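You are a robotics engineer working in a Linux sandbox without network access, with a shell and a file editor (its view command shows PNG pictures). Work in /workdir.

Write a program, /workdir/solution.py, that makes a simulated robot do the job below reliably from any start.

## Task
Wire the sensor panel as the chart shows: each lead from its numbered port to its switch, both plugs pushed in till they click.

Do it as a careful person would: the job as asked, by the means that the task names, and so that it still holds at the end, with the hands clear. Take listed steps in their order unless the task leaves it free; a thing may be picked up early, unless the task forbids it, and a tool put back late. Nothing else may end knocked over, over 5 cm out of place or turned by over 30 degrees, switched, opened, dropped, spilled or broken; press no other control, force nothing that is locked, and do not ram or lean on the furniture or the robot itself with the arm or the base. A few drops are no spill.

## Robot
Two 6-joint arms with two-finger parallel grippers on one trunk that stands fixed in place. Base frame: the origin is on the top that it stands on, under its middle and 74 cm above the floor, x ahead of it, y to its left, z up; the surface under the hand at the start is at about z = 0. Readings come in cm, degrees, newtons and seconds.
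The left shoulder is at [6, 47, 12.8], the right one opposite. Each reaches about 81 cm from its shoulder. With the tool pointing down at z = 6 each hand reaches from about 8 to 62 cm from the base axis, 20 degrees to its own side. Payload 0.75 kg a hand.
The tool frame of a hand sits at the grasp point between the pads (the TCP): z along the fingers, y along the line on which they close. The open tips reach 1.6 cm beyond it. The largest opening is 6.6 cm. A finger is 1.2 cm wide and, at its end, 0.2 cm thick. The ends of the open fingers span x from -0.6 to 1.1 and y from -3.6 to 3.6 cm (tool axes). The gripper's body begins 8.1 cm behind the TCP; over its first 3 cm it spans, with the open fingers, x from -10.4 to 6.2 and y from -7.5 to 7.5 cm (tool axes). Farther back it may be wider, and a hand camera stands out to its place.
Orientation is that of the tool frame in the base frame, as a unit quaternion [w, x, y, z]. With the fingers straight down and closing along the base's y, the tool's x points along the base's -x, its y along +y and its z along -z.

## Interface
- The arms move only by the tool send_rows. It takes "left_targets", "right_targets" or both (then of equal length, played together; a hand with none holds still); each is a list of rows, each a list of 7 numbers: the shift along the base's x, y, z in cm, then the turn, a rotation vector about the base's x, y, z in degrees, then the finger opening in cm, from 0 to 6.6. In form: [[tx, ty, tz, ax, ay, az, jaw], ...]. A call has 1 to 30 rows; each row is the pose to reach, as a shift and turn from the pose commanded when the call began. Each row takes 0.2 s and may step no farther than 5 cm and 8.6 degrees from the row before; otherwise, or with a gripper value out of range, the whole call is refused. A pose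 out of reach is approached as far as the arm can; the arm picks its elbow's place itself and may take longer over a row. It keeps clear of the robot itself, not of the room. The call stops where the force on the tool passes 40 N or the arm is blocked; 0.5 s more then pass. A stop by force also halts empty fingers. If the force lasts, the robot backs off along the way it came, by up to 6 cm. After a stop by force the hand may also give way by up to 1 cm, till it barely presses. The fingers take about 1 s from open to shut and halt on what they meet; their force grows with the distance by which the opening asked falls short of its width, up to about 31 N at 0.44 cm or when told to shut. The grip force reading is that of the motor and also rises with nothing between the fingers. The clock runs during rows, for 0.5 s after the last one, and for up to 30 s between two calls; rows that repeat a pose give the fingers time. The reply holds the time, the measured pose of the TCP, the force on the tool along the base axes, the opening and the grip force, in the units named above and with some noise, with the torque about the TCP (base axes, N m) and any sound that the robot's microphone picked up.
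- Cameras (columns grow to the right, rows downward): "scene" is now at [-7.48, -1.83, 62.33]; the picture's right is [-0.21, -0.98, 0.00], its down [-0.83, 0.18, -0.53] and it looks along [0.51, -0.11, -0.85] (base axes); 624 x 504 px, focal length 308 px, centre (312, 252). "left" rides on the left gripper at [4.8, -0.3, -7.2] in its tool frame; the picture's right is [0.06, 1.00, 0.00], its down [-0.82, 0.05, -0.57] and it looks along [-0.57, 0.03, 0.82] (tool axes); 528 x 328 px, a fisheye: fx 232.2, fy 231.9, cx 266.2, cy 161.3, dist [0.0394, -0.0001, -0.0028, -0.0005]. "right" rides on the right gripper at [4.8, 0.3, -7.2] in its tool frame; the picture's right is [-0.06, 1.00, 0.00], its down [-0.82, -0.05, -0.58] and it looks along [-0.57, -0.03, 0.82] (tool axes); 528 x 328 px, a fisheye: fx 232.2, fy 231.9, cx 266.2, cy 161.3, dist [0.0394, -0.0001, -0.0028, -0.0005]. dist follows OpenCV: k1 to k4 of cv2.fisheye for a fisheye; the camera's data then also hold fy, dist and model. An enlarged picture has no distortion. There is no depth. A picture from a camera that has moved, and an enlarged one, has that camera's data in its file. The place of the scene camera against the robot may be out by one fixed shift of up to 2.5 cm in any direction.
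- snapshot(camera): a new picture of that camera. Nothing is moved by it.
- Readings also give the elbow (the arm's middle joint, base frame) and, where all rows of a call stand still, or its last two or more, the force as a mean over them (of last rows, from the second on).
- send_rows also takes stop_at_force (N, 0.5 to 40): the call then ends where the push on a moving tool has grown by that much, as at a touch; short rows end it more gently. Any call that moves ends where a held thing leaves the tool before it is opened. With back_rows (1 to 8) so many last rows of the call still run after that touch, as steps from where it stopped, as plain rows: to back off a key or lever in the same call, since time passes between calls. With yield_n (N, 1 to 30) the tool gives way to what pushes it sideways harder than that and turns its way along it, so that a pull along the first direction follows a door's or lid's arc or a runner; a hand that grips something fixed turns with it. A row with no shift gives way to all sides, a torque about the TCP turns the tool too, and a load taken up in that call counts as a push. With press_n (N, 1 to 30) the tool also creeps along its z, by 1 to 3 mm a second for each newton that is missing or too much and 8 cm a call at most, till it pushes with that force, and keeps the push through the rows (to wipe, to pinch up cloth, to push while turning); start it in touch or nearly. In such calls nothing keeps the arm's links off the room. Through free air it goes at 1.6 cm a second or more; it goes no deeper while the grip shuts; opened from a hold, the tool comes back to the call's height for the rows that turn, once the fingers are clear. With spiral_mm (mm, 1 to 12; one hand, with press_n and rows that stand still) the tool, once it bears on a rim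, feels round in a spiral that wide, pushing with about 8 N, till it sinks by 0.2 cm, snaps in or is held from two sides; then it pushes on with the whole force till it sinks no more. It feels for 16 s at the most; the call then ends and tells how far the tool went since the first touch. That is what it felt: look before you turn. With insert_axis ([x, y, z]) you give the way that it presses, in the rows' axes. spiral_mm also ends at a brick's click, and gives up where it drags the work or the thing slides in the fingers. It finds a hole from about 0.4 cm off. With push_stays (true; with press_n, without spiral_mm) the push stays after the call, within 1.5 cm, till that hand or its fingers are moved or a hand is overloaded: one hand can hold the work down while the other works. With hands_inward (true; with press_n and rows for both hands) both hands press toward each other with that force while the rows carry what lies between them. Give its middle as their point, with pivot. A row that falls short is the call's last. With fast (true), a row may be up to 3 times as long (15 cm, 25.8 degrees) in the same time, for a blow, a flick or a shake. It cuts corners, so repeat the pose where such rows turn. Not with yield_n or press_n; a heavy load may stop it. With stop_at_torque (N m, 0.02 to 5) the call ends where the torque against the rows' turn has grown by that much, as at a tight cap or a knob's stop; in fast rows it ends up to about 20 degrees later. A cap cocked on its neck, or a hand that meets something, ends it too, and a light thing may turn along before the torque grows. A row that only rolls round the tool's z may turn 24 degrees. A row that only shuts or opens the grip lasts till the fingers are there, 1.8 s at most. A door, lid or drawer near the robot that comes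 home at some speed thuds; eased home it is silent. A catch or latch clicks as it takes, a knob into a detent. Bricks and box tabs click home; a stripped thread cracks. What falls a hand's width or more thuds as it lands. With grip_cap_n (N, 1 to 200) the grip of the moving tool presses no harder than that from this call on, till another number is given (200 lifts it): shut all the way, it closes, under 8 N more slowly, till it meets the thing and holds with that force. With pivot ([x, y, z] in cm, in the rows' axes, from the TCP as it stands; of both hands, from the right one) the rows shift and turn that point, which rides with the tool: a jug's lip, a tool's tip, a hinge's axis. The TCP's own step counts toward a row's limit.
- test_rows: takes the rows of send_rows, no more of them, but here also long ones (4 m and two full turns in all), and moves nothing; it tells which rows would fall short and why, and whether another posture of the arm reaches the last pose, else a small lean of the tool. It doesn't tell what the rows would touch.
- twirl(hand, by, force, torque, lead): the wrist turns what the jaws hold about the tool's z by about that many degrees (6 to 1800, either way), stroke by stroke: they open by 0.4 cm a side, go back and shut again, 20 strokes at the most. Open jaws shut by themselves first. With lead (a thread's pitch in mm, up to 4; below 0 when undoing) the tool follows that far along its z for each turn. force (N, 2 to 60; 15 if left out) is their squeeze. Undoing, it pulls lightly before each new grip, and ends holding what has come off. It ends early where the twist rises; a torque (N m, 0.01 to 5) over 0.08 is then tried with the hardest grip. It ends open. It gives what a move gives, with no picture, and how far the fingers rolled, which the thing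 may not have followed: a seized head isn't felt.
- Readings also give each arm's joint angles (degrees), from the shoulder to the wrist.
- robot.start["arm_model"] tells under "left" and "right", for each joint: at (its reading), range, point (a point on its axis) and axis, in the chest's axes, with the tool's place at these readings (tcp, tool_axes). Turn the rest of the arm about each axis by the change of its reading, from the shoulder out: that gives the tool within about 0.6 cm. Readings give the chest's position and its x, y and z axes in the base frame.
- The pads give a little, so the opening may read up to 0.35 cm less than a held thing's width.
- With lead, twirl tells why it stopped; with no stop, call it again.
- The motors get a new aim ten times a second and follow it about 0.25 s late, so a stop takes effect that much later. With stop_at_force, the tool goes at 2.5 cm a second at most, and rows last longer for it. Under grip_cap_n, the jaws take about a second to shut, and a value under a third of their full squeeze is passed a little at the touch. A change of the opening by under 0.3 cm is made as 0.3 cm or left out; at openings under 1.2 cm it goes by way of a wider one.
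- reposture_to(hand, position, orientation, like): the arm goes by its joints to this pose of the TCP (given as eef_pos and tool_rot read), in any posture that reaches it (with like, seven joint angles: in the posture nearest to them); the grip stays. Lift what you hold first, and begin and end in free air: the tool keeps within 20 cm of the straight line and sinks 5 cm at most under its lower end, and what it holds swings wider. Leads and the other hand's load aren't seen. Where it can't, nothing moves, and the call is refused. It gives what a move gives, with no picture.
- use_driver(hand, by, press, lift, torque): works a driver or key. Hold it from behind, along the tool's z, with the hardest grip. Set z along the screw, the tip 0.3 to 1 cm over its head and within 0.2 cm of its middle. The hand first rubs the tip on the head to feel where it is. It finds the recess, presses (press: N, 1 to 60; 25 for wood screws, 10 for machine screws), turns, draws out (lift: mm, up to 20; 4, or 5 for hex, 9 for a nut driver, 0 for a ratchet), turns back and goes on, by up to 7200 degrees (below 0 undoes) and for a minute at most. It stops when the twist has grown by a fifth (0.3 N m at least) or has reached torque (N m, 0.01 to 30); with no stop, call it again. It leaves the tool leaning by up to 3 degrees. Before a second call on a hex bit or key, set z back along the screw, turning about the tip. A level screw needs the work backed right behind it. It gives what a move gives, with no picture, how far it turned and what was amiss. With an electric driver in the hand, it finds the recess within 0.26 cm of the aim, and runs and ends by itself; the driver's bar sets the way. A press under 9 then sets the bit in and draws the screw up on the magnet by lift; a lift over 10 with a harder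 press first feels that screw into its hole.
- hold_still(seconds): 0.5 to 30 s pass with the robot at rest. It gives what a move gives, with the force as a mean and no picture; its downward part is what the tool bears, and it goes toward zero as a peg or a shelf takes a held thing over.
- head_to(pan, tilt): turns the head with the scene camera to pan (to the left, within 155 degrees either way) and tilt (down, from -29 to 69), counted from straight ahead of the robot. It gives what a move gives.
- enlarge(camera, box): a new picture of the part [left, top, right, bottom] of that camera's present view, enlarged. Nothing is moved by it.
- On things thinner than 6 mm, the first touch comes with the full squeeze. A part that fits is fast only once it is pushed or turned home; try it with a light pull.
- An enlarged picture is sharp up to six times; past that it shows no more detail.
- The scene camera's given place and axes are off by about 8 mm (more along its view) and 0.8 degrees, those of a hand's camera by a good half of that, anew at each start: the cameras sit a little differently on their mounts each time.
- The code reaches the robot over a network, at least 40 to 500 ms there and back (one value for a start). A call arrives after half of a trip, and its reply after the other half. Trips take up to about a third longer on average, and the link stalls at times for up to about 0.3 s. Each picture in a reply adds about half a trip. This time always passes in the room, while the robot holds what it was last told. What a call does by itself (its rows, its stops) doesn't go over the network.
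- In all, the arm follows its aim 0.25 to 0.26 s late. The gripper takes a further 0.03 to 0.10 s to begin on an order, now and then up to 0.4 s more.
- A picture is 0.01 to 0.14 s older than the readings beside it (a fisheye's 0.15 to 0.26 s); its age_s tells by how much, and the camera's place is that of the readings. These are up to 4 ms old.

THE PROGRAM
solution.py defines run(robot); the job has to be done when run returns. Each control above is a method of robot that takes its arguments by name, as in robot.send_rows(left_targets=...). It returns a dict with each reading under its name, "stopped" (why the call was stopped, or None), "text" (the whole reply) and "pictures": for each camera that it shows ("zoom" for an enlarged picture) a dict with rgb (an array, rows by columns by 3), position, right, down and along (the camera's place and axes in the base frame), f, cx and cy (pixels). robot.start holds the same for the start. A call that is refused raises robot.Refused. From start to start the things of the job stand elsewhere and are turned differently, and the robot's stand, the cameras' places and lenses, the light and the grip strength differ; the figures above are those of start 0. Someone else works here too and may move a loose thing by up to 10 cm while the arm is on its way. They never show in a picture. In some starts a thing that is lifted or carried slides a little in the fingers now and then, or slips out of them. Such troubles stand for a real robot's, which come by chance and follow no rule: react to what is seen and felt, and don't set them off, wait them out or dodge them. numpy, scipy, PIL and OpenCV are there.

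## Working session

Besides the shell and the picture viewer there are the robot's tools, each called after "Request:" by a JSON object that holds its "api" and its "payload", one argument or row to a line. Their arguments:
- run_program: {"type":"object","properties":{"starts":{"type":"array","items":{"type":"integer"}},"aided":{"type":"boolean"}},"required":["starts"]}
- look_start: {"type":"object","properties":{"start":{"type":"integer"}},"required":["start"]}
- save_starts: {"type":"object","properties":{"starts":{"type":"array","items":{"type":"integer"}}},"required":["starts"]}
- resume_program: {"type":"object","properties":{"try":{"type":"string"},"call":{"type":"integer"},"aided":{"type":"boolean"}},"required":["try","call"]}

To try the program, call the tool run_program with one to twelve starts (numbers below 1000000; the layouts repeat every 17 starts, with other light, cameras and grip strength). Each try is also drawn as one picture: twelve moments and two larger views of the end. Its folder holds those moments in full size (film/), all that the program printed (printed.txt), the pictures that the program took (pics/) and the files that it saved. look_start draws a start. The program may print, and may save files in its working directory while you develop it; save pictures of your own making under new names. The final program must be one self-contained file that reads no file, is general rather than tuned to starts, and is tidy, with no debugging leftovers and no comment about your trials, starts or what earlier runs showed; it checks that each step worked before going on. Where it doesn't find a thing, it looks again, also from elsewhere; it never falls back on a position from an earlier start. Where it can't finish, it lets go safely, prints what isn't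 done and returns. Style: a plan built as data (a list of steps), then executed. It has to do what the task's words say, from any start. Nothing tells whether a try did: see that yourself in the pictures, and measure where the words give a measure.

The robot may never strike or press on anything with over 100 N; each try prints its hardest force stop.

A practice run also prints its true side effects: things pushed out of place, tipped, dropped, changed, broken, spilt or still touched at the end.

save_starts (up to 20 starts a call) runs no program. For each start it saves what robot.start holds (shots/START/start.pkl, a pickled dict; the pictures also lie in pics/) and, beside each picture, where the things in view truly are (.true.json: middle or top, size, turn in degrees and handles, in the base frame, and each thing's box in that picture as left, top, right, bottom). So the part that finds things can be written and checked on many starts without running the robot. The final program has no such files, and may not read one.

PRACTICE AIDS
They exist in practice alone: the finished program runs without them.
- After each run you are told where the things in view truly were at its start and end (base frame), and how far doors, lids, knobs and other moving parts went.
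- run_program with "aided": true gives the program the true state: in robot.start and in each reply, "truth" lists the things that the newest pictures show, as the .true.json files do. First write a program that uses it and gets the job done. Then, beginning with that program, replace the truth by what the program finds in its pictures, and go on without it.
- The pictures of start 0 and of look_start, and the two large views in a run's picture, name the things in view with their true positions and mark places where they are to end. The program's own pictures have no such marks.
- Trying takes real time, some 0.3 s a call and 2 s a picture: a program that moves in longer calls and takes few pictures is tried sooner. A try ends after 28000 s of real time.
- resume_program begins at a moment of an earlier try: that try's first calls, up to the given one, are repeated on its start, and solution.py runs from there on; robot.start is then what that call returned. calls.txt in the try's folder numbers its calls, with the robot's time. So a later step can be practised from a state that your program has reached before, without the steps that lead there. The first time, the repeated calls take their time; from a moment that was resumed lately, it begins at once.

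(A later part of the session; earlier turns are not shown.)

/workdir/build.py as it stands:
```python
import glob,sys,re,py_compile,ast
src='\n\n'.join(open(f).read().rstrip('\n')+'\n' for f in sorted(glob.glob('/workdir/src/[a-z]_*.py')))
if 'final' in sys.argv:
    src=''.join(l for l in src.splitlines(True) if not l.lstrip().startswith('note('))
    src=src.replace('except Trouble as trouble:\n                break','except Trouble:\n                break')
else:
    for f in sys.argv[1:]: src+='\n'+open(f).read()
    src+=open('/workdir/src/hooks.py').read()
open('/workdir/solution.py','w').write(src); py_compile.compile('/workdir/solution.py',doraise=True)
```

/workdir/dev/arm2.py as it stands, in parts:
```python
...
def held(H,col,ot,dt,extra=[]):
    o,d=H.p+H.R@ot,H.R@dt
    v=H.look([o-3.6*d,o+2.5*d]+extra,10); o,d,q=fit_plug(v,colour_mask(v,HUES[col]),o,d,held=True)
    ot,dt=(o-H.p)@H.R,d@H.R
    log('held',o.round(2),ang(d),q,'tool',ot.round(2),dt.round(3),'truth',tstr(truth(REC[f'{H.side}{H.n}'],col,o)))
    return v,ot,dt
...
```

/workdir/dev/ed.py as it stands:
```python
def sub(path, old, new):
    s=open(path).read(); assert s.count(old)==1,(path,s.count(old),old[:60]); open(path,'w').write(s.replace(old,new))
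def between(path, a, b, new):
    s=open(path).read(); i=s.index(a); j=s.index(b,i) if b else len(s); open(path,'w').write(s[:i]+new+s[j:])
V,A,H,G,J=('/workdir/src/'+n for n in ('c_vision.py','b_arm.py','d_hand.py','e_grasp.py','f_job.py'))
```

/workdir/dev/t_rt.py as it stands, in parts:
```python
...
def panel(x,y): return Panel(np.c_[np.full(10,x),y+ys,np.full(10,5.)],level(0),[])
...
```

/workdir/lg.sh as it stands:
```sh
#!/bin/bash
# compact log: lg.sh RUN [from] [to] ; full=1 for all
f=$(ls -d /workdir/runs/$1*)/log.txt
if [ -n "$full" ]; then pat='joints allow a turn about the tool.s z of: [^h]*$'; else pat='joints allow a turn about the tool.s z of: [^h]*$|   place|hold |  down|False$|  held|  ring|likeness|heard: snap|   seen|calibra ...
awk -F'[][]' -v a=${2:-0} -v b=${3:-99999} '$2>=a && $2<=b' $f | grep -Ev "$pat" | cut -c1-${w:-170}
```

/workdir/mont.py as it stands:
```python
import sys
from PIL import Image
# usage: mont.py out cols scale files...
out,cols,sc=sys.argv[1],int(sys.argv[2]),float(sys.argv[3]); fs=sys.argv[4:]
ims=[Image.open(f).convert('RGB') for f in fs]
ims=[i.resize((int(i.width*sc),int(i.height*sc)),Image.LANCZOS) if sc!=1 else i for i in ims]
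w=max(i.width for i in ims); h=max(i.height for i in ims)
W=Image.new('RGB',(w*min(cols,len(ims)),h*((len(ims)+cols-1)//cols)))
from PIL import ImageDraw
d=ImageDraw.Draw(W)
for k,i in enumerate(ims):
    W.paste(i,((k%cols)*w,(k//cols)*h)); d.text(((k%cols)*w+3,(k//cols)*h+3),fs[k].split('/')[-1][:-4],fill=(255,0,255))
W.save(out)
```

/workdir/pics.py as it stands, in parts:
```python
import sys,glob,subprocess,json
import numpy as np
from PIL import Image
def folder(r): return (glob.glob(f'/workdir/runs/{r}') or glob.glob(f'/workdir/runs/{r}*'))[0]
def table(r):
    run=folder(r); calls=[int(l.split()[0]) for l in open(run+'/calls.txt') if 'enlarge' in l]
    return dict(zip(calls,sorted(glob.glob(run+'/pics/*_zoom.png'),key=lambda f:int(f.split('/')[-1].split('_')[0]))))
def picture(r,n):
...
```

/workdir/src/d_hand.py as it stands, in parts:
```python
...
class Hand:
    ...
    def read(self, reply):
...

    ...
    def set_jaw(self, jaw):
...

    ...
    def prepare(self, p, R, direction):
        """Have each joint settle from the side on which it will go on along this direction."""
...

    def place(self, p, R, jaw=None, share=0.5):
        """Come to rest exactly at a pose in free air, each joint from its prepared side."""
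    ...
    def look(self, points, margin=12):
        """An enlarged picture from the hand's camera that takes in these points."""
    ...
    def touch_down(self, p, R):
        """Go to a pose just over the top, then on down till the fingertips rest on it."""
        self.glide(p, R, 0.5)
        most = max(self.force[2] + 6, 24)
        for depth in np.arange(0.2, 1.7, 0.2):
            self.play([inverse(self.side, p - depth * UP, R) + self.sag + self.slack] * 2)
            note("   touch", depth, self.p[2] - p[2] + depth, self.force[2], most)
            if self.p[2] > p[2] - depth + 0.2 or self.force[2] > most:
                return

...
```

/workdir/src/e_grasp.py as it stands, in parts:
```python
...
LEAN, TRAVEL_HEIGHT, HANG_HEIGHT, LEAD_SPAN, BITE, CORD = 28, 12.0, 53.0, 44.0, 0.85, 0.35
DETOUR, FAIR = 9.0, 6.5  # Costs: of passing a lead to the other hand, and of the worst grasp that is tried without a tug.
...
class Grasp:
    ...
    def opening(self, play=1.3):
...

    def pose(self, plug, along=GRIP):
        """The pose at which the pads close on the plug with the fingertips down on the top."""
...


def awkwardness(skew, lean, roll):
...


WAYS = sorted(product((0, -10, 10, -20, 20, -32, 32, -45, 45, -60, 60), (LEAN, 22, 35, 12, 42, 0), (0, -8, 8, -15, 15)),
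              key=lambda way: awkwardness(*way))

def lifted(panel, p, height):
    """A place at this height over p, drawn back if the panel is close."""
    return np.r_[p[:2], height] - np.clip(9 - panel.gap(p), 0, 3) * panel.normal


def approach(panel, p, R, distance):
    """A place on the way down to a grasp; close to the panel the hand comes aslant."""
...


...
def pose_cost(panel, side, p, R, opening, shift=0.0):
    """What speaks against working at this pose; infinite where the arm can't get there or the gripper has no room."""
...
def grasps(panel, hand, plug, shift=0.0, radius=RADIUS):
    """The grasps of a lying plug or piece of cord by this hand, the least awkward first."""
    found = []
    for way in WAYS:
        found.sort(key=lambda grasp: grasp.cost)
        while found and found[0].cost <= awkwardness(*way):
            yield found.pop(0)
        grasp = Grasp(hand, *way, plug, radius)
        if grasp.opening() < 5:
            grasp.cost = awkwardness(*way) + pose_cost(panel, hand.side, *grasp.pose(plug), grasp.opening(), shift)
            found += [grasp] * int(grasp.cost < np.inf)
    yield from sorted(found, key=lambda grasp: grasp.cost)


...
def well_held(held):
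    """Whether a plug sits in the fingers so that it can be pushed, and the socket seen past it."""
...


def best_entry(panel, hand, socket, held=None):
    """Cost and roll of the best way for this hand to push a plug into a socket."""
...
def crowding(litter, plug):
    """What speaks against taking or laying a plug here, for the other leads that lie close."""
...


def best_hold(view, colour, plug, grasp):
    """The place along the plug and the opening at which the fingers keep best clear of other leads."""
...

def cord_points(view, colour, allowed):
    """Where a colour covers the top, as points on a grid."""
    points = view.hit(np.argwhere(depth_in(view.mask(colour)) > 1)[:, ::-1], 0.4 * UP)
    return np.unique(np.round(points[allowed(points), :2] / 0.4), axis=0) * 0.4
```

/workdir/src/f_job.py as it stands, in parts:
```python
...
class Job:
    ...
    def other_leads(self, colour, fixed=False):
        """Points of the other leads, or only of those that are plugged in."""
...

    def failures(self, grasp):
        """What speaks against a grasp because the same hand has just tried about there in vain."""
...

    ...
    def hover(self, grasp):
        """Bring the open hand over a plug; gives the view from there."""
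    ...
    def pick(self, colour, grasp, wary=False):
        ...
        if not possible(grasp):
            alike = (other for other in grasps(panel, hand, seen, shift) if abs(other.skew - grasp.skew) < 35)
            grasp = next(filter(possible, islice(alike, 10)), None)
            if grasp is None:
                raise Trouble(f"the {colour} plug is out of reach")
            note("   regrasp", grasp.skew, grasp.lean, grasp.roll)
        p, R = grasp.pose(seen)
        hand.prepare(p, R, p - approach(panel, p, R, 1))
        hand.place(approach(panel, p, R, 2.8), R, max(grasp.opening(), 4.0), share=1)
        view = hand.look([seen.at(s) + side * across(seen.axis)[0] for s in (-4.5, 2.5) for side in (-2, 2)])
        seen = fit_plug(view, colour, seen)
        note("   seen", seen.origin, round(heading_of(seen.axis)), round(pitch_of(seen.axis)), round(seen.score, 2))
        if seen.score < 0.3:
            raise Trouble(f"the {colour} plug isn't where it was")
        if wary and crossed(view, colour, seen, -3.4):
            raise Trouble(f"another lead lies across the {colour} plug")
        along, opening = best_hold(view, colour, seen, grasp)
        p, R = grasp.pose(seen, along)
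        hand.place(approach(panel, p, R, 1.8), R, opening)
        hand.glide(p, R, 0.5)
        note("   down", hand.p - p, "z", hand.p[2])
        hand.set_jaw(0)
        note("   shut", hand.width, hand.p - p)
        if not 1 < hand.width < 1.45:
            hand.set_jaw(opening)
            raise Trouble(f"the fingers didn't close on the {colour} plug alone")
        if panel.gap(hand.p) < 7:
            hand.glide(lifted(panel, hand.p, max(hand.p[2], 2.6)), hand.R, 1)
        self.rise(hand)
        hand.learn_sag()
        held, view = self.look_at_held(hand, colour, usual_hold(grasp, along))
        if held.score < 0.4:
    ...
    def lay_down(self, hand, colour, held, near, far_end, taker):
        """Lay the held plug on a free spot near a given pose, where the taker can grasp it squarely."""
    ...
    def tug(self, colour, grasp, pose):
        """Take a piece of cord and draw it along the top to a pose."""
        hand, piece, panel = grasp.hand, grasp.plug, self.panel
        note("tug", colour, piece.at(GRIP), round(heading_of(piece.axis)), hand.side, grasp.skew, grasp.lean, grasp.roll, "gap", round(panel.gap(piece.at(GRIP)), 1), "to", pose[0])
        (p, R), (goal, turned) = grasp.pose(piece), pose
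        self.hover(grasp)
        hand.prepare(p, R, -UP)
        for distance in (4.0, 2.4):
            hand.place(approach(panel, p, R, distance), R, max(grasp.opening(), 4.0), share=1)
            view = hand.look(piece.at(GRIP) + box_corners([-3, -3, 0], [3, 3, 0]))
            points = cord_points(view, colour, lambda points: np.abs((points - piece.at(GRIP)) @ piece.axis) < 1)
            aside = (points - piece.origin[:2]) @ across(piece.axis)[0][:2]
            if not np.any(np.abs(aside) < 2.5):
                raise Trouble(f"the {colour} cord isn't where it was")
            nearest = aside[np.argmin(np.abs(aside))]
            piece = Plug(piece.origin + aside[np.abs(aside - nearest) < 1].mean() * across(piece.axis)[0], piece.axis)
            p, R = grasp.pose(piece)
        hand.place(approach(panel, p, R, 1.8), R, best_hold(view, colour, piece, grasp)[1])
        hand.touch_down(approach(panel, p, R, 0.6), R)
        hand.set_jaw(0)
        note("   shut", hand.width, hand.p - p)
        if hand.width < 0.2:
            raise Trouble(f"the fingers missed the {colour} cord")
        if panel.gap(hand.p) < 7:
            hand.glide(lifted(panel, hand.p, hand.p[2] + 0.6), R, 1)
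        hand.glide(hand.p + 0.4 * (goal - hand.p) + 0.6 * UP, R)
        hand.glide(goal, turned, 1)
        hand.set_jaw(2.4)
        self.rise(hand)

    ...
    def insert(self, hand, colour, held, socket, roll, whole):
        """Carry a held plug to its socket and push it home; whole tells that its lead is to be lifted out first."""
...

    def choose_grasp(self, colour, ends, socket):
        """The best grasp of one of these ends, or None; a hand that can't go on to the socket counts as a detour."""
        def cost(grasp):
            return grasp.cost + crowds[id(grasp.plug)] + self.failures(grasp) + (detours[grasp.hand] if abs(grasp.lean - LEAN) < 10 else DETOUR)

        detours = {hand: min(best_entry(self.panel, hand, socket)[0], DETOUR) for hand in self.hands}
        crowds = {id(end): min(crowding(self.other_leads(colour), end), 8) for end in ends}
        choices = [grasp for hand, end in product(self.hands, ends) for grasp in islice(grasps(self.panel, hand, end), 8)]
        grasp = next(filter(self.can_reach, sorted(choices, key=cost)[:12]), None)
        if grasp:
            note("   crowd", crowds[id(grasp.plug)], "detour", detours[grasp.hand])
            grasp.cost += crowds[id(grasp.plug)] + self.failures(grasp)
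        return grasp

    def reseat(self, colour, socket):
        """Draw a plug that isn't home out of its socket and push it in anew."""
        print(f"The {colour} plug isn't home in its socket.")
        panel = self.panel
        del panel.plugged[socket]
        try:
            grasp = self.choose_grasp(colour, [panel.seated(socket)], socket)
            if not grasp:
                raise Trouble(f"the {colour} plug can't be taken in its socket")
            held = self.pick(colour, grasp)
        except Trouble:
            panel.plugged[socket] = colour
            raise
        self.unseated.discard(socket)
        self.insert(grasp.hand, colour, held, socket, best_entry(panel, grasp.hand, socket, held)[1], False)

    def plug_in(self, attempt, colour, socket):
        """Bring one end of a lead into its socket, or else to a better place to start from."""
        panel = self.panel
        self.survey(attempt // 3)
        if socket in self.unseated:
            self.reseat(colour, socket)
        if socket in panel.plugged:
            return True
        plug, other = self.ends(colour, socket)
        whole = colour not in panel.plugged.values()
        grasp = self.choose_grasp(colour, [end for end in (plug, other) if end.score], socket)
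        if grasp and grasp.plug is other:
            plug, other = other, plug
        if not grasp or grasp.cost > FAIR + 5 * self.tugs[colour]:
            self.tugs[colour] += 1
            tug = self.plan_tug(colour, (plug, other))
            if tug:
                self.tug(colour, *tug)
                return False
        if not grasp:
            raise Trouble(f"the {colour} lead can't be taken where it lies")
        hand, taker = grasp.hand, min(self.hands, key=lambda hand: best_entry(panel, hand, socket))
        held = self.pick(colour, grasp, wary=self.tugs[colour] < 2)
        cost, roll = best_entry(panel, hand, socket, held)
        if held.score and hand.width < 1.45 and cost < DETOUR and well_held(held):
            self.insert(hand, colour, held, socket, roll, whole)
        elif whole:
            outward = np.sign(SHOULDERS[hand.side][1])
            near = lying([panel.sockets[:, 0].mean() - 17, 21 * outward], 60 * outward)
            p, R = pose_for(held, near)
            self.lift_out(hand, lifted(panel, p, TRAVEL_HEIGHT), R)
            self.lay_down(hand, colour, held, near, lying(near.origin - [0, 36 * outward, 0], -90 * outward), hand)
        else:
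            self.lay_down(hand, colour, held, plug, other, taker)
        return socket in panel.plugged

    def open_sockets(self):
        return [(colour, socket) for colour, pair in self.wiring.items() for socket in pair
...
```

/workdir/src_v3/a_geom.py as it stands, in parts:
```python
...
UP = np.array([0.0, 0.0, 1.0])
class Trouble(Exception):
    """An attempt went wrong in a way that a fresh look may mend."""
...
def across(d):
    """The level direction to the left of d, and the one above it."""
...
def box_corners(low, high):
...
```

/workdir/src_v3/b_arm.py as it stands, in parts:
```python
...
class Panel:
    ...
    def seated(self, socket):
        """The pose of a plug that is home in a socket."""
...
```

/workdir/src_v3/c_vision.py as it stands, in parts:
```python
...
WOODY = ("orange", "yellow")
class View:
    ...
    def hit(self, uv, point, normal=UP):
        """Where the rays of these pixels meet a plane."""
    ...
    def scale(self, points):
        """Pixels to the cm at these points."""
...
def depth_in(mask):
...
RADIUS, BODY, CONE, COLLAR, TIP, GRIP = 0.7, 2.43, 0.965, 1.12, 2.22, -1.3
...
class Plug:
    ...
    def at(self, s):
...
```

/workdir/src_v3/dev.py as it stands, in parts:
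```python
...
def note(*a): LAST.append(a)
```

```bash
cd /workdir && cat > /tmp/e3.py <<'EOF'
exec(open('dev/ed.py').read())
between(G, 'WAYS = sorted(', 'def lifted(', '''WAYS = sorted([*product((0, -10, 10, -20, 20, -32, 32, -45, 45), (LEAN, 22, 35, 12, 42, 0), (0, -8, 8, -15, 15)),
               *product((-20, 20, -32, 32), (35, 42), (-22, 22)), *product((0, -20, 20), (-12, -24), (0,))], key=lambda way: awkwardness(*way))


''')
sub(G, '''        if grasp.opening() < 5:
            grasp.cost = awkwardness(*way) + pose_cost(panel, hand.side, *grasp.pose(plug), grasp.opening(), shift)
            found += [grasp] * int(grasp.cost < np.inf)
''', '''        grasp.cost = awkwardness(*way) + pose_cost(panel, hand.side, *grasp.pose(plug), grasp.opening(), shift)
        if grasp.cost < np.inf:
            found.append(grasp)
''')
sub(G, '''def cord_points(view, colour, allowed):
    """Where a colour covers the top, as points on a grid."""
    points = view.hit(np.argwhere(depth_in(view.mask(colour)) > 1)[:, ::-1], 0.4 * UP)
    return np.unique(np.round(points[allowed(points), :2] / 0.4), axis=0) * 0.4''', '''def cord_points(view, colour, allowed):
    """Where a colour covers the top, as points on a grid."""
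    points = view.hit(np.argwhere(depth_in(view.mask(colour)) > 1)[:, ::-1], 0.4 * UP)
    return np.unique(np.round(points[allowed(points), :2] / 0.4), axis=0) * 0.4


def find_cord(view, colour, piece, reach):
    """A piece of cord, shifted sideways to where a hand's camera sees it."""
    mask = view.mask(colour) & (view.hsv[..., 2] > 0.25 * (colour in WOODY))
    points = view.hit(np.argwhere(depth_in(mask) > 0.1 * view.scale(piece.at(GRIP)))[:, ::-1], RADIUS * UP) - piece.at(GRIP)
    left = across(piece.axis)[0]
    aside = points[np.abs(points @ piece.axis) < 1] @ left
    if not np.any(np.abs(aside) < reach):
        raise Trouble(f"the {colour} cord isn't where it was")
    nearest = aside[np.argmin(np.abs(aside))]
    return Plug(piece.origin + aside[np.abs(aside - nearest) < 1].mean() * left, piece.axis)''')
between(J, '''        (p, R), (goal, turned) = grasp.pose(piece), pose''', '''        hand.set_jaw(0)
        note("   shut", hand.width, hand.p - p)
        if hand.width < 0.2:''', '''        goal, turned = pose
        piece = find_cord(self.hover(grasp), colour, piece, 4.5)
        shift = piece.origin - grasp.plug.origin
        p, R = grasp.pose(piece)
        hand.prepare(p, R, -UP)
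        hand.place(approach(panel, p - shift, R, 2.8) + shift, R, max(grasp.opening(), 4.0), share=1)
        view = hand.look(piece.at(GRIP) + box_corners([-3, -3, 0], [3, 3, 0]))
        piece = find_cord(view, colour, piece, 2)
        p, R = grasp.pose(piece)
        note("   cord", shift, piece.origin - grasp.plug.origin)
        hand.place(approach(panel, p, R, 1.8), R, best_hold(view, colour, piece, grasp)[1])
        hand.touch_down(approach(panel, p, R, 0.8), R)
''')
sub(J, 'hand.place(approach(panel, p, R, 2.8), R, max(grasp.opening(), 4.0), share=1)', 'hand.place(approach(panel, p - shift, R, 2.8) + shift, R, max(grasp.opening(), 4.0), share=1)')
sub(H, 'np.arange(0.2, 1.7, 0.2)', 'np.arange(0.2, 1.9, 0.2)')
between(J, '    def choose_grasp(self', '    def reseat(', '''    def entry(self, hand, sockets, held=None):
        """Cost, roll and socket of this hand's best way into one of these sockets, rather into the first."""
        ways = [(*best_entry(self.panel, hand, socket, held), socket) for socket in sockets]
        return min((cost + DETOUR / 2 * rank, roll, socket) for rank, (cost, roll, socket) in enumerate(ways))

    def choose_grasp(self, colour, ends, sockets):
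        """The best grasp of one of these ends, or None; a hand that can't go on to a socket counts as a detour."""
        def cost(grasp):
            return grasp.cost + (detours[grasp.hand] if abs(grasp.lean - LEAN) < 10 else DETOUR)

        detours = {hand: min(self.entry(hand, sockets)[0], DETOUR) for hand in self.hands}
        choices = [grasp for hand, end in product(self.hands, ends) for grasp in islice(grasps(self.panel, hand, end), 8)]
        for grasp in choices:
            grasp.cost += min(crowding(self.other_leads(colour), grasp.plug), 8) + self.failures(grasp)
        return next(filter(self.can_reach, sorted(choices, key=cost)[:12]), None)

''')
sub(J, '[panel.seated(socket)], socket)', '[panel.seated(socket)], [socket])')
between(J, '''        whole = colour not in panel.plugged.values()''', '''        if grasp and grasp.plug is other''', '''        sockets = [socket] + [k for k in self.wiring[colour] if k != socket and k not in panel.plugged]
        grasp = self.choose_grasp(colour, [end for end in (plug, other) if end.score], sockets)
''')
between(J, '''        cost, roll = best_entry(panel, hand, socket, held)''', '''        return socket in panel.plugged

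    def open_sockets''', '''        cost, roll, target = self.entry(hand, sockets, held)
        if held.score and hand.width < 1.45 and cost < DETOUR and well_held(held):
            self.insert(hand, colour, held, target, roll, whole=len(sockets) > 1)
        else:
            self.lay_down(hand, colour, held, plug, other, taker)
''')
sub(J, '''hand, taker = grasp.hand, min(self.hands, key=lambda hand: best_entry(panel, hand, socket))''', '''hand, taker = grasp.hand, min(self.hands, key=lambda hand: self.entry(hand, sockets))''')
EOF
python3 /tmp/e3.py && python3 build.py && grep -n "def plug_in" -A32 src/f_job.py; grep -n "elif whole" -B3 -A8 src_v2/f_job.py | head -30; grep -h -B12 "lay \[" runs/02[4-7]*/log.txt | grep -E "pick|lay" | cut -c1-80 | paste - - | head -40
```

```text
524:    def plug_in(self, attempt, colour, socket):
525-        """Bring one end of a lead into its socket, or else to a better place to start from."""
526-        panel = self.panel
527-        self.survey(attempt // 3)
528-        if socket in self.unseated:
529-            self.reseat(colour, socket)
530-        if socket in panel.plugged:
531-            return True
532-        plug, other = self.ends(colour, socket)
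533-        sockets = [socket] + [k for k in self.wiring[colour] if k != socket and k not in panel.plugged]
534-        grasp = self.choose_grasp(colour, [end for end in (plug, other) if end.score], sockets)
535-        if grasp and grasp.plug is other:
536-            plug, other = other, plug
537-        if not grasp or grasp.cost > FAIR + 5 * self.tugs[colour]:
538-            self.tugs[colour] += 1
539-            tug = self.plan_tug(colour, (plug, other))
540-            if tug:
541-                self.tug(colour, *tug)
542-                return False
543-        if not grasp:
544-            raise Trouble(f"the {colour} lead can't be taken where it lies")
545-        hand, taker = grasp.hand, min(self.hands, key=lambda hand: self.entry(hand, sockets))
546-        held = self.pick(colour, grasp, wary=self.tugs[colour] < 2)
547-        cost, roll, target = self.entry(hand, sockets, held)
548-        if held.score and hand.width < 1.45 and cost < DETOUR and well_held(held):
549-            self.insert(hand, colour, held, target, roll, whole=len(sockets) > 1)
550-        else:
551-            self.lay_down(hand, colour, held, plug, other, taker)
552-        return socket in panel.plugged
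553-
554-    def open_sockets(self):
555-        return [(colour, socket) for colour, pair in self.wiring.items() for socket in pair
556-                if socket not in self.panel.plugged or socket in self.unseated]
503-        if held.score and hand.width < 1.45 and cost < DETOUR and well_held(held):
504-            self.misses[colour] = 0
505-            self.insert(hand, colour, held, socket, roll, whole)
506:        elif whole:
507-            outward = np.sign(SHOULDERS[hand.side][1])
508-            near = lying([panel.sockets[:, 0].mean() - 17, 21 * outward], 60 * outward)
509-            p, R = pose_for(held, near)
510-            self.lift_out(hand, lifted(panel, p, TRAVEL_HEIGHT), R)
511-            self.lay_down(hand, colour, held, near, lying(near.origin - [0, 36 * outward, 0], -90 * outward), hand)
512-        else:
513-            self.lay_down(hand, colour, held, plug, other, taker)
514-        return socket in panel.plugged
[38] pick orange left -32 35 -15 13.9 gap 3.2	[54] lay [28.7  20.04  2.34] 75 0.3
[161] pick purple left -20 28 -8 2.6 gap 7.9	[177] lay [26.96 21.23  1.9 ] 75 0.1
[365] pick blue right -10 35 0 0.9 gap 18.3	[378] lay [ 25.12 -21.21   1.62] -75 0.4
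[411] pick blue right -20 42 -8 4.3 gap 30.0	[424] lay [ 24.93 -20.53   1.69] -75 0.4
[179] pick purple right 0 42 0 2.0 gap 13.4	[192] lay [ 21.52 -23.66   1.71] -60 0.5
[189] pick green left 0 28 0 0.0 gap 29.2	[200] lay [17.35  5.86  1.64] 60 1.8
[24] pick purple right 32 35 15 13.6 gap 3.0	[41] lay [ 25.78 -20.6    1.82] -75 0.5
[89] pick purple right 10 28 8 1.2 gap 19.7	[99] lay [ 18.08 -24.69   1.75] 105 0.6
[24] pick purple right 32 35 15 8.5 gap 4.5	[40] lay [ 20.25 -20.98   2.3 ] -60 0.4
[381] pick yellow left 0 35 0 0.5 gap 24.8	[392] lay [ 18.88 -14.76   1.62] -60
[187] pick purple left 0 28 0 0.0 gap 13.8	[204] lay [27.07 23.91  1.75] 75
[26] pick green left -20 35 -8 3.2 gap 6.3	[43] lay [27.5  23.59  1.9 ] 75
[97] pick green right 0 22 0 3.8 gap 17.4	[108] lay [27.38  5.47  1.63] 75
[316] pick purple right -10 22 0 0.8 gap 27.0	[327] lay [ 17.55 -21.05   1.63] 120
[24] pick green right 45 42 15 20.6 gap 2.5	[42] lay [ 27.44 -20.88   2.14] -75
[35] pick orange left 32 35 15 7.4 gap 4.6	[52] lay [26.5  20.6   1.82] 75
[67] pick green left 0 12 -8 5.8 gap 17.8	[78] lay [31.36  5.65  1.69] 60
[143] pick purple left -20 28 -8 3.3 gap 7.4	[159] lay [30.82 17.79  1.94] 75
[413] pick blue right -10 35 0 1.2 gap 26.6	[424] lay [11.25 -3.2   1.62] 135
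[237] pick purple right 0 28 0 1.7 gap 30.2	[248] lay [17.86  2.43  1.64] 120
[1064] pick green left 10 0 -8 15.5 gap -1.5	[1082] lay [25.46 24.6   1.83] 75
[36] pick orange left 32 35 15 7.4 gap 4.6	[52] lay [26.5  20.6   1.82] 75
[209] pick green right 0 22 0 0.4 gap 30.3	[220] lay [16.65  2.92  1.71] 60
[569] pick yellow right 0 28 0 0.0 gap 28.3	[586] lay [ 26.56 -23.85   1.64] -75
[668] pick yellow right 0 28 0 3.0 gap 17.9	[679] lay [24.69  9.1   1.85] 60
[699] pick yellow right 0 28 0 0.0 gap 19.4	[710] lay [24.59  8.88  1.73] 60
[730] pick yellow right 0 28 0 0.0 gap 19.2	[741] lay [24.65  8.96  1.79] 60
[760] pick yellow right 0 28 0 0.0 gap 19.2	[771] lay [24.64  8.93  1.77] 60
[788] pick yellow right 0 28 0 0.0 gap 19.4	[799] lay [24.63  8.91  1.7 ] 60
[816] pick yellow right 0 28 0 0.0 gap 19.3	[827] lay [24.61  8.91  1.58] 60
[846] pick yellow right 0 28 0 0.1 gap 19.4	[857] lay [24.65  8.99  1.59] 60
[874] pick yellow right 0 28 0 0.2 gap 19.3	[885] lay [24.63  9.01  1.79] 60
[912] pick yellow right 0 28 0 0.1 gap 19.2	[923] lay [24.65  8.98  1.79] 60
[943] pick yellow right 0 28 0 0.0 gap 19.2	[954] lay [24.62  8.93  1.75] 60
[974] pick yellow right 0 28 0 0.0 gap 19.3	[985] lay [24.6   8.9   1.62] 60
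[1004] pick yellow right 0 28 0 0.1 gap 19.4	[1015] lay [24.58  8.82  1.61] 60
[1032] pick yellow right 0 28 0 0.1 gap 19.4	[1043] lay [24.64  8.95  1.92] 60
[1060] pick yellow right 0 28 0 0.0 gap 19.1	[1071] lay [24.3   8.44  1.68] 60
[1090] pick yellow right 0 28 0 0.1 gap 19.3	[1101] lay [24.61  8.91  1.66] 60
[1118] pick yellow right 0 28 0 0.0 gap 19.4	[1129] lay [24.59  8.87  1.66] 60
```

Request:
{"api": "run_program", "payload": {
  "starts": [15,13,10,16],
  "aided": true
}}

```text
start 15: the program ran to its end; ended at 1203 s after 718 calls; force stops 0; side effects: none; picture: runs/032_start15/film.png
truly, at the start (base frame, cm): orange lead middle [35.2, 10.2, 0.5]; orange plug middle [38.1, 34.1, 0.7], turned -17.0 degrees; orange plug middle [37.5, -14.1, 0.7], turned -169.0 degrees; green lead middle [43.7, 11.2, 0.3]; green plug middle [45.9, 35.6, 0.7], turned 172.0 degrees; green plug middle [41.7, -13.2, 0.7], turned -1.0 degrees; yellow lead middle [18.7, -3.0, 0.3]; yellow plug middle [20.6, 21.4, 0.7], turned -1.0 degrees; yellow plug middle [16.6, -27.4, 0.7], turned 172.0 degrees; purple lead middle [38.9, -12.2, 0.3]; purple plug middle [41.0, 12.2, 0.7], turned -2.0 degrees; purple plug middle [36.7, -36.6, 0.7], turned 172.0 degrees; blue lead middle [35.5, -4.1, 0.3]; blue plug middle [41.3, 19.5, 0.7], turned 156.0 degrees; blue plug middle [31.7, -28.2, 0.7], turned -7.0 degrees; wiring chart middle [67.0, -1.1, 17.3], turned -82.0 degrees
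truly, at the end (base frame, cm): orange lead middle [33.5, 6.9, 2.9]; orange plug middle [42.8, 17.0, 5.0], turned 91.0 degrees; orange plug middle [42.8, 8.5, 5.0], turned 90.0 degrees; green lead middle [31.6, -8.3, 2.3]; green plug middle [42.8, 5.1, 5.0], turned -87.0 degrees; green plug middle [42.8, -17.0, 5.1], turned 88.0 degrees; yellow lead middle [30.8, 13.3, 3.4]; yellow plug middle [42.8, 25.0, 5.0], turned 92.0 degrees; yellow plug middle [42.8, 1.7, 5.0], turned 89.0 degrees; purple lead middle [32.0, -18.3, 2.9]; purple plug middle [42.8, -5.1, 5.0], turned -91.0 degrees; purple plug middle [42.8, -32.0, 4.9], turned -97.0 degrees; blue lead middle [30.2, -16.5, 2.6]; blue plug middle [42.8, -8.5, 5.0], turned -89.0 degrees; blue plug middle [42.8, -24.5, 5.0], turned 91.0 degrees
plug_in: the pin or the socket can't be seen well
plug_in: another lead lies across the blue plug
plug_in: the fingers missed the blue cord
plug_in: another lead lies across the blue plug
plug_in: the fingers missed the blue cord
plug_in: the fingers missed the blue cord
The purple plug isn't home in its socket.
All leads are plugged in as the chart shows.

start 13: the program ran to its end; ended at 690 s after 530 calls; force stops 0; side effects: none; picture: runs/032_start13/film.png
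truly, at the start (base frame, cm): orange lead middle [40.4, 13.8, 0.3]; orange plug middle [39.9, 38.4, 0.7], turned 5.0 degrees; orange plug middle [40.0, -10.6, 0.7], turned 176.0 degrees; green lead middle [39.3, 3.9, 0.4]; green plug middle [37.9, 28.1, 0.7], turned -2.0 degrees; green plug middle [42.8, -20.3, 0.7], turned -177.0 degrees; yellow lead middle [21.8, 9.6, 0.3]; yellow plug middle [22.8, 34.1, 0.7], turned 1.0 degrees; yellow plug middle [20.7, -14.9, 0.7], turned 174.0 degrees; purple lead middle [31.4, -6.0, 0.3]; purple plug middle [31.3, 18.5, 0.7], turned 3.0 degrees; purple plug middle [31.3, -30.5, 0.7], turned 176.0 degrees; blue lead middle [26.0, -4.5, 0.3]; blue plug middle [26.3, 20.0, 0.7], turned 176.0 degrees; blue plug middle [26.0, -29.0, 0.7], turned 3.0 degrees; wiring chart middle [67.9, 0.3, 17.3], turned -86.0 degrees
truly, at the end (base frame, cm): orange lead middle [30.0, 13.2, 2.4]; orange plug middle [42.8, 17.0, 5.0], turned -81.0 degrees; orange plug middle [42.8, 8.5, 5.0], turned -90.0 degrees; green lead middle [30.9, -6.0, 2.3]; green plug middle [42.8, 5.1, 5.0], turned -59.0 degrees; green plug middle [42.8, -17.0, 5.0], turned -90.0 degrees; yellow lead middle [30.8, 14.2, 2.9]; yellow plug middle [42.8, 25.0, 4.9], turned -77.0 degrees; yellow plug middle [42.8, 1.8, 5.0], turned -91.0 degrees; purple lead middle [31.5, -18.5, 2.8]; purple plug middle [42.8, -5.1, 5.0], turned -89.0 degrees; purple plug middle [42.8, -32.0, 4.9], turned -101.0 degrees; blue lead middle [30.1, -16.5, 2.8]; blue plug middle [42.8, -8.5, 5.0], turned -90.0 degrees; blue plug middle [42.8, -24.5, 5.0], turned -98.0 degrees
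plug_in: another lead lies across the blue plug
All leads are plugged in as the chart shows.

start 10: the program ran to its end; ended at 832 s after 635 calls; force stops 0; side effects: none; picture: runs/032_start10/film.png
truly, at the start (base frame, cm): orange lead middle [27.7, 6.6, 0.3]; orange plug middle [27.7, 31.1, 0.7], turned 3.0 degrees; orange plug middle [27.5, -17.9, 0.7], turned 176.0 degrees; green lead middle [41.1, -1.9, 0.3]; green plug middle [43.6, 22.5, 0.7], turned 171.0 degrees; green plug middle [38.8, -26.3, 0.7], turned -2.0 degrees; yellow lead middle [18.5, 3.4, 0.3]; yellow plug middle [17.1, 27.8, 0.7], turned 7.0 degrees; yellow plug middle [19.7, -21.1, 0.7], turned 180.0 degrees; purple lead middle [31.5, -1.1, 0.3]; purple plug middle [32.6, 23.3, 0.7], turned 1.0 degrees; purple plug middle [30.1, -25.6, 0.7], turned 174.0 degrees; blue lead middle [23.0, -10.6, 0.3]; blue plug middle [24.4, 13.9, 0.7], turned 174.0 degrees; blue plug middle [21.9, -35.1, 0.7], turned 1.0 degrees; wiring chart middle [62.6, -7.9, 17.3], turned -92.0 degrees
truly, at the end (base frame, cm): orange lead middle [30.0, 13.3, 2.5]; orange plug middle [42.8, 17.0, 5.0], turned -88.0 degrees; orange plug middle [42.8, 8.5, 5.0], turned -90.0 degrees; green lead middle [31.0, -5.4, 2.2]; green plug middle [42.8, 5.1, 5.0], turned -89.0 degrees; green plug middle [42.8, -17.0, 5.0], turned 91.0 degrees; yellow lead middle [30.9, 14.0, 2.9]; yellow plug middle [42.8, 25.0, 5.0], turned 73.0 degrees; yellow plug middle [42.8, 1.7, 5.0], turned -90.0 degrees; purple lead middle [31.6, -18.4, 2.2]; purple plug middle [42.8, -5.1, 4.9], turned -79.0 degrees; purple plug middle [42.7, -32.0, 4.9], turned 99.0 degrees; blue lead middle [30.2, -16.3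, 2.5]; blue plug middle [42.8, -8.5, 5.0], turned -89.0 degrees; blue plug middle [42.7, -24.5, 5.0], turned -102.0 degrees
plug_in: another lead lies across the yellow plug
plug_in: another lead lies across the yellow plug
plug_in: the fingers missed the yellow cord
plug_in: another lead lies across the yellow plug
plug_in: another lead lies across the yellow plug
All leads are plugged in as the chart shows.

start 16: the program ran to its end; ended at 774 s after 575 calls; force stops 0; side effects: none; picture: runs/032_start16/film.png
truly, at the start (base frame, cm): orange lead middle [40.4, 14.5, 0.3]; orange plug middle [40.8, 39.0, 0.7], turned 2.0 degrees; orange plug middle [39.8, -10.0, 0.7], turned 175.0 degrees; green lead middle [36.5, 1.3, 0.3]; green plug middle [36.3, 25.8, 0.7], turned 177.0 degrees; green plug middle [37.0, -23.2, 0.7], turned 4.0 degrees; yellow lead middle [18.1, 15.8, 0.3]; yellow plug middle [19.8, 40.2, 0.7], turned -1.0 degrees; yellow plug middle [16.2, -8.6, 0.7], turned 172.0 degrees; purple lead middle [29.8, 6.0, 0.3]; purple plug middle [29.6, 30.5, 0.7], turned 4.0 degrees; purple plug middle [29.8, -18.5, 0.7], turned 177.0 degrees; blue lead middle [25.2, -7.3, 0.3]; blue plug middle [23.1, 17.1, 0.7], turned -178.0 degrees; blue plug middle [27.6, -31.7, 0.7], turned 9.0 degrees; wiring chart middle [66.6, -5.3, 17.3], turned -94.0 degrees
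truly, at the end (base frame, cm): orange lead middle [30.0, 18.4, 2.4]; orange plug middle [42.7, 22.0, 4.9], turned 84.0 degrees; orange plug middle [42.8, 13.5, 5.0], turned -95.0 degrees; green lead middle [31.0, -0.5, 2.2]; green plug middle [42.8, 10.1, 5.0], turned -89.0 degrees; green plug middle [42.8, -12.0, 5.0], turned 93.0 degrees; yellow lead middle [36.8, 22.5, 4.2]; yellow plug middle [42.8, 30.0, 5.0], turned -89.0 degrees; yellow plug middle [42.8, 6.7, 5.0], turned -91.0 degrees; purple lead middle [31.5, -13.9, 2.6]; purple plug middle [42.8, -0.1, 5.0], turned -89.0 degrees; purple plug middle [42.8, -27.0, 5.0], turned -117.0 degrees; blue lead middle [30.1, -11.9, 3.1]; blue plug middle [42.8, -3.5, 5.0], turned -89.0 degrees; blue plug middle [42.8, -19.5, 5.0], turned 90.0 degrees
solution.py:1201: RuntimeWarning: Mean of empty slice.
  last, before = (cord[np.abs(arc - arc.max() + k) < 2].mean(0) for k in (0, 3))
  ret = um.true_divide(
plug_in: another lead lies across the blue plug
plug_in: stopped in row 3 (left hand): the held thing left the tool; the commanded pose is now the measured one
All leads are plugged in as the chart shows.
```

```bash
cd /workdir; for r in 032_start15 032_start10; do full=1 ./lg.sh $r | grep -E "\] tug|touch|shut 0|  cord|missed" | cut -c1-140 | awk '/touch/{printf "%s/%s/%s ", $3,$4,$5; next}{print}' ; done; ./lg.sh 032_start15 | grep -E "plan_tug|pick|tug|lay|insert|!!|\*\*|seat.*\{" | cut -c1-130
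```

```text
[406] tug blue [ 34.2 -17.    0.7] 79 right 0 28 0 gap 10.3 to [ 30.97 -11.16   2.64]
[411]    cord [-0.39  0.08  0.  ] [-0.63  0.13  0.  ]
0.2/0.17/4.5 0.4/0.26/5.6 [416]    shut 0.0 [ 0.27 -0.23  0.6 ]
[416] !! the fingers missed the blue cord
[449] tug blue [ 35.2 -13.8   0.7] 90 right -10 28 0 gap 9.3 to [34.97 -9.16  2.64]
[454]    cord [-0.43  0.    0.  ] [-0.68  0.    0.  ]
0.2/0.17/3.7 0.4/0.12/4.1 0.6/0.22/4.1 [460]    shut 0.0 [-0.01 -0.15  0.29]
[460] !! the fingers missed the blue cord
[481] tug blue [ 35.2 -13.8   0.7] -90 left 0 35 8 gap 9.3 to [32.86 -8.64  2.72]
[486]    cord [-0.51  0.    0.  ] [-0.75  0.    0.  ]
0.2/0.53/0.8 [490]    shut 0.0 [ 0.53 -0.21  1.24]
[490] !! the fingers missed the blue cord
[90] tug green [10.57 -6.29  0.7 ] 96 right 0 22 0 gap 33.6 to [ 13.01 -15.05   2.63]
[95]    cord [0.57 0.06 0.  ] [0.75 0.08 0.  ]
0.2/0.08/2.8 0.4/0.12/3.0 0.6/0.07/3.4 0.8/0.13/7.1 1.0/0.33/16.1 [103]    shut 0.34 [-0.79 -0.02  0.1 ]
[510] tug yellow [19.33  5.07  0.7 ] 138 left 0 28 0 gap 24.8 to [9.12 8.89 2.64]
[516]    cord [0.66 0.73 0.  ] [0.69 0.76 0.  ]
0.2/0.25/2.8 [520]    shut 0.0 [-0.01  0.03  0.67]
[520] !! the fingers missed the yellow cord
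[554] tug yellow [19.33  5.07  0.7 ] 139 right 0 28 0 gap 24.8 to [13.12 14.89  2.64]
[559]    cord [0.63 0.71 0.  ] [0.69 0.78 0.  ]
0.2/0.15/3.2 0.4/0.22/5.3 [564]    shut 0.33 [-0.11 -0.25  0.61]
[25]    plan_tug 0 inf
[25] pick green right 32 35 22 16.8 gap 2.5
[37] lay [29.4  -5.84  2.33] -75
[46] pick green right -20 28 8 2.4 gap 16.5
[58] insert green 7 right 0
[88] pick green left -10 28 -8 1.7 gap 11.7
[99] insert green 3 left 0
[132] pick purple right 0 28 8 1.2 gap 9.2
[143] lay [ 29.52 -29.78   1.75] -90
[154] pick purple right 10 28 0 0.4 gap 15.9
[165] lay [ 29.47 -26.85   1.64] -75
[176] pick purple right 0 28 0 0.1 gap 15.6
[187] insert purple 9 right 0
[217] pick purple right 0 28 0 1.8 gap 11.7
[228] insert purple 5 right 0
[259] pick orange left 0 35 8 3.0 gap 8.2
[270] insert orange 1 left 0
[277] !! the pin or the socket can't be seen well
[288] pick orange left 0 28 0 0.0 gap 23.5
[299] insert orange 1 left 0
[334] pick orange right 0 28 0 0.0 gap 35.7
[346] insert orange 2 right 16
[375] pick blue right 0 28 0 4.5 gap 11.3
[381] !! another lead lies across the blue plug
[406]    plan_tug 84 5.06
[406] tug blue [ 34.2 -17.    0.7] 79 right 0 28 0 gap 10.3 to [ 30.97 -11.16   2.64]
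[416] !! the fingers missed the blue cord
[424]   seat 1:-0.07(-0.00) 2:-0.11(0.00) 3:-0.09(0.00) 5:-0.08(-0.06) 7:0.03(0.12) 9:-0.06(0.01) {7}
[425] pick blue right 0 28 0 10.6 gap 11.2
[431] !! another lead lies across the blue plug
[449]    plan_tug 52 7.55
[449] tug blue [ 35.2 -13.8   0.7] 90 right -10 28 0 gap 9.3 to [34.97 -9.16  2.64]
[460] !! the fingers missed the blue cord
[481]    plan_tug 44 8.66
[481] tug blue [ 35.2 -13.8   0.7] -90 left 0 35 8 gap 9.3 to [32.86 -8.64  2.72]
[490] !! the fingers missed the blue cord
[496] pick blue right 0 28 0 16.8 gap 11.2
[507] insert blue 8 right 0
[540]   seat 1:-0.07(0.00) 2:-0.11(0.00) 3:-0.09(0.00) 5:-0.08(-0.06) 7:-0.11(-0.02) 8:-0.08(0.00) 9:0.11(0.18) {9}
[541] pick blue right 0 28 0 0.8 gap 17.8
[552] insert blue 6 right 0
[581]   seat 1:-0.07(0.00) 2:-0.10(0.01) 3:-0.08(0.01) 5:-0.07(-0.05) 6:-0.08(0.00) 7:-0.11(-0.02) 8:-0.08(0.00) 9:0.11(0.18) {9}
[582] pick yellow left 0 28 0 0.0 gap 19.0
[593] insert yellow 0 left 0
[629]   seat 0:-0.08(0.00) 1:-0.09(-0.01) 2:-0.08(0.03) 3:-0.09(0.00) 5:-0.07(-0.05) 6:-0.08(-0.00) 7:-0.11(-0.02) 8:-0.08(-0.00) 
[630] pick yellow left 0 28 0 3.0 gap 13.8
[641] insert yellow 4 left 0
[671]   seat 0:-0.07(0.01) 1:-0.09(-0.01) 2:-0.07(0.04) 3:-0.08(0.01) 4:-0.07(0.00) 5:-0.07(-0.05) 6:-0.09(-0.01) 7:-0.11(-0.02) 8
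[677]   seat 0:-0.07(0.01) 1:-0.09(-0.01) 2:-0.07(0.04) 3:-0.09(-0.00) 4:-0.07(0.00) 5:-0.07(-0.05) 6:-0.09(-0.01) 7:-0.11(-0.02) 
[678] pick purple right 0 28 0 1.2 gap 2.4
[688]    ** ['heard: pop']
[690] insert purple 9 right 0
```

```bash
cd /workdir && full=1 ./lg.sh 032_start15 132 187 | grep -E "pick|seen|held|shut|lay" | cut -c1-120; full=1 ./lg.sh 032_start15 270 277 | cut -c1-150; ./lg.sh 032_start16 | grep -B6 -A6 "left the tool" | cut -c1-170 | head -16;  python3 pics.py 032_start15 3 0.9 143 165 277
```

```text
[132] pick purple right 0 28 8 1.2 gap 9.2
[135]    seen [ 36.06 -37.03   1.67] -97 3 0.98 0.8 shift [ 0.85 -0.46  0.  ]
[138]    seen [ 36.01 -36.82   1.54] -97 3 0.79
[141]    shut 1.3 [-0.03 -0.11  0.05]
[143]    held [-0.43  0.15  1.6 ] [-0.86  0.    0.5 ] 0.39 w 1.3
[143] lay [ 29.52 -29.78   1.75] -90
[154] pick purple right 10 28 0 0.4 gap 15.9
[157]    seen [ 29.09 -32.02   1.4 ] -112 2 0.98 0.78 shift [ 0.88 -0.58  0.  ]
[160]    seen [ 28.99 -31.84   1.24] -111 2 0.8
[163]    shut 1.3 [-0.01 -0.16 -0.02]
[165]    held [-0.89  0.13  1.8 ] [-0.9   0.01  0.44] 0.4 w 1.3
[165] lay [ 29.47 -26.85   1.64] -75
[176] pick purple right 0 28 0 0.1 gap 15.6
[179]    seen [ 29.54 -29.29   1.35] -103 3 0.98 0.81 shift [ 0.86 -0.54  0.  ]
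[182]    seen [ 29.44 -29.12   1.19] -102 3 0.81
[185]    shut 1.32 [-0.19  0.05 -0.02]
[187]    held [-0.71  0.11  1.56] [-0.88 -0.01  0.47] 0.65 w 1.3
[270]    held [-0.82 -0.02  1.76] [-0.82 -0.01  0.57] 0.61 w 1.3
[270] insert orange 1 left 0
[274]    place [-0.05 -0.17  0.03] [-0.01  0.54 -0.44] sag [-0.16  0.03 -0.69  0.21  0.38 -0.81]
[275]    held [0.44 0.03 1.57] [-0.5   0.06  0.86] 0.33 w 1.32
[275]    socket [-0.32  0.07 -0.37] 1 0.85
[276]    place [ 0.08 -0.06 -0.06] [-0.25 -0.05 -0.24] sag [-0.24 -0.03 -0.72 -0.11  0.52 -0.53]
[277]    held [0.15 0.07 2.25] [-0.48  0.05  0.87] 0.33 w 1.32
[277]    ring [44.86 15.85  5.8 ] -0.7 1.3 0.14 miss 2.29 [-0.02  0.08  0.95]
[277] !! the pin or the socket can't be seen well
[497] tug yellow [11.4 27.6  0.7] 134 left 0 28 -8 gap 31.9 to [21.05 14.74  2.74]
[503]    cord [-1.34 -1.32  0.  ] [-1.11 -1.09  0.  ]
[506]    touch 0.2 0.05 2.7 24
[507]    touch 0.4 0.09 6.4 24
[508]    touch 0.6 0.27 13.5 24
[509]    shut 0.27 [ 0.19 -0.02  0.42]
[510]    ** ['stopped in row 3 (left hand): the held thing left the tool; the commanded pose is now the measured one']
[510] !! stopped in row 3 (left hand): the held thing left the tool; the commanded pose is now the measured one
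[514] == plug_in yellow 0 3
[518] survey {'y': [(7, 34, 127, 1.0)]}
[519] pick yellow left -10 35 -15 11.6 gap 36.6
[529]    shut 1.29 [-0.33 -0.08  0.16]
[531] insert yellow 0 left 0
[540]    socket [0.71 1.3  0.73] 0 0.86
```

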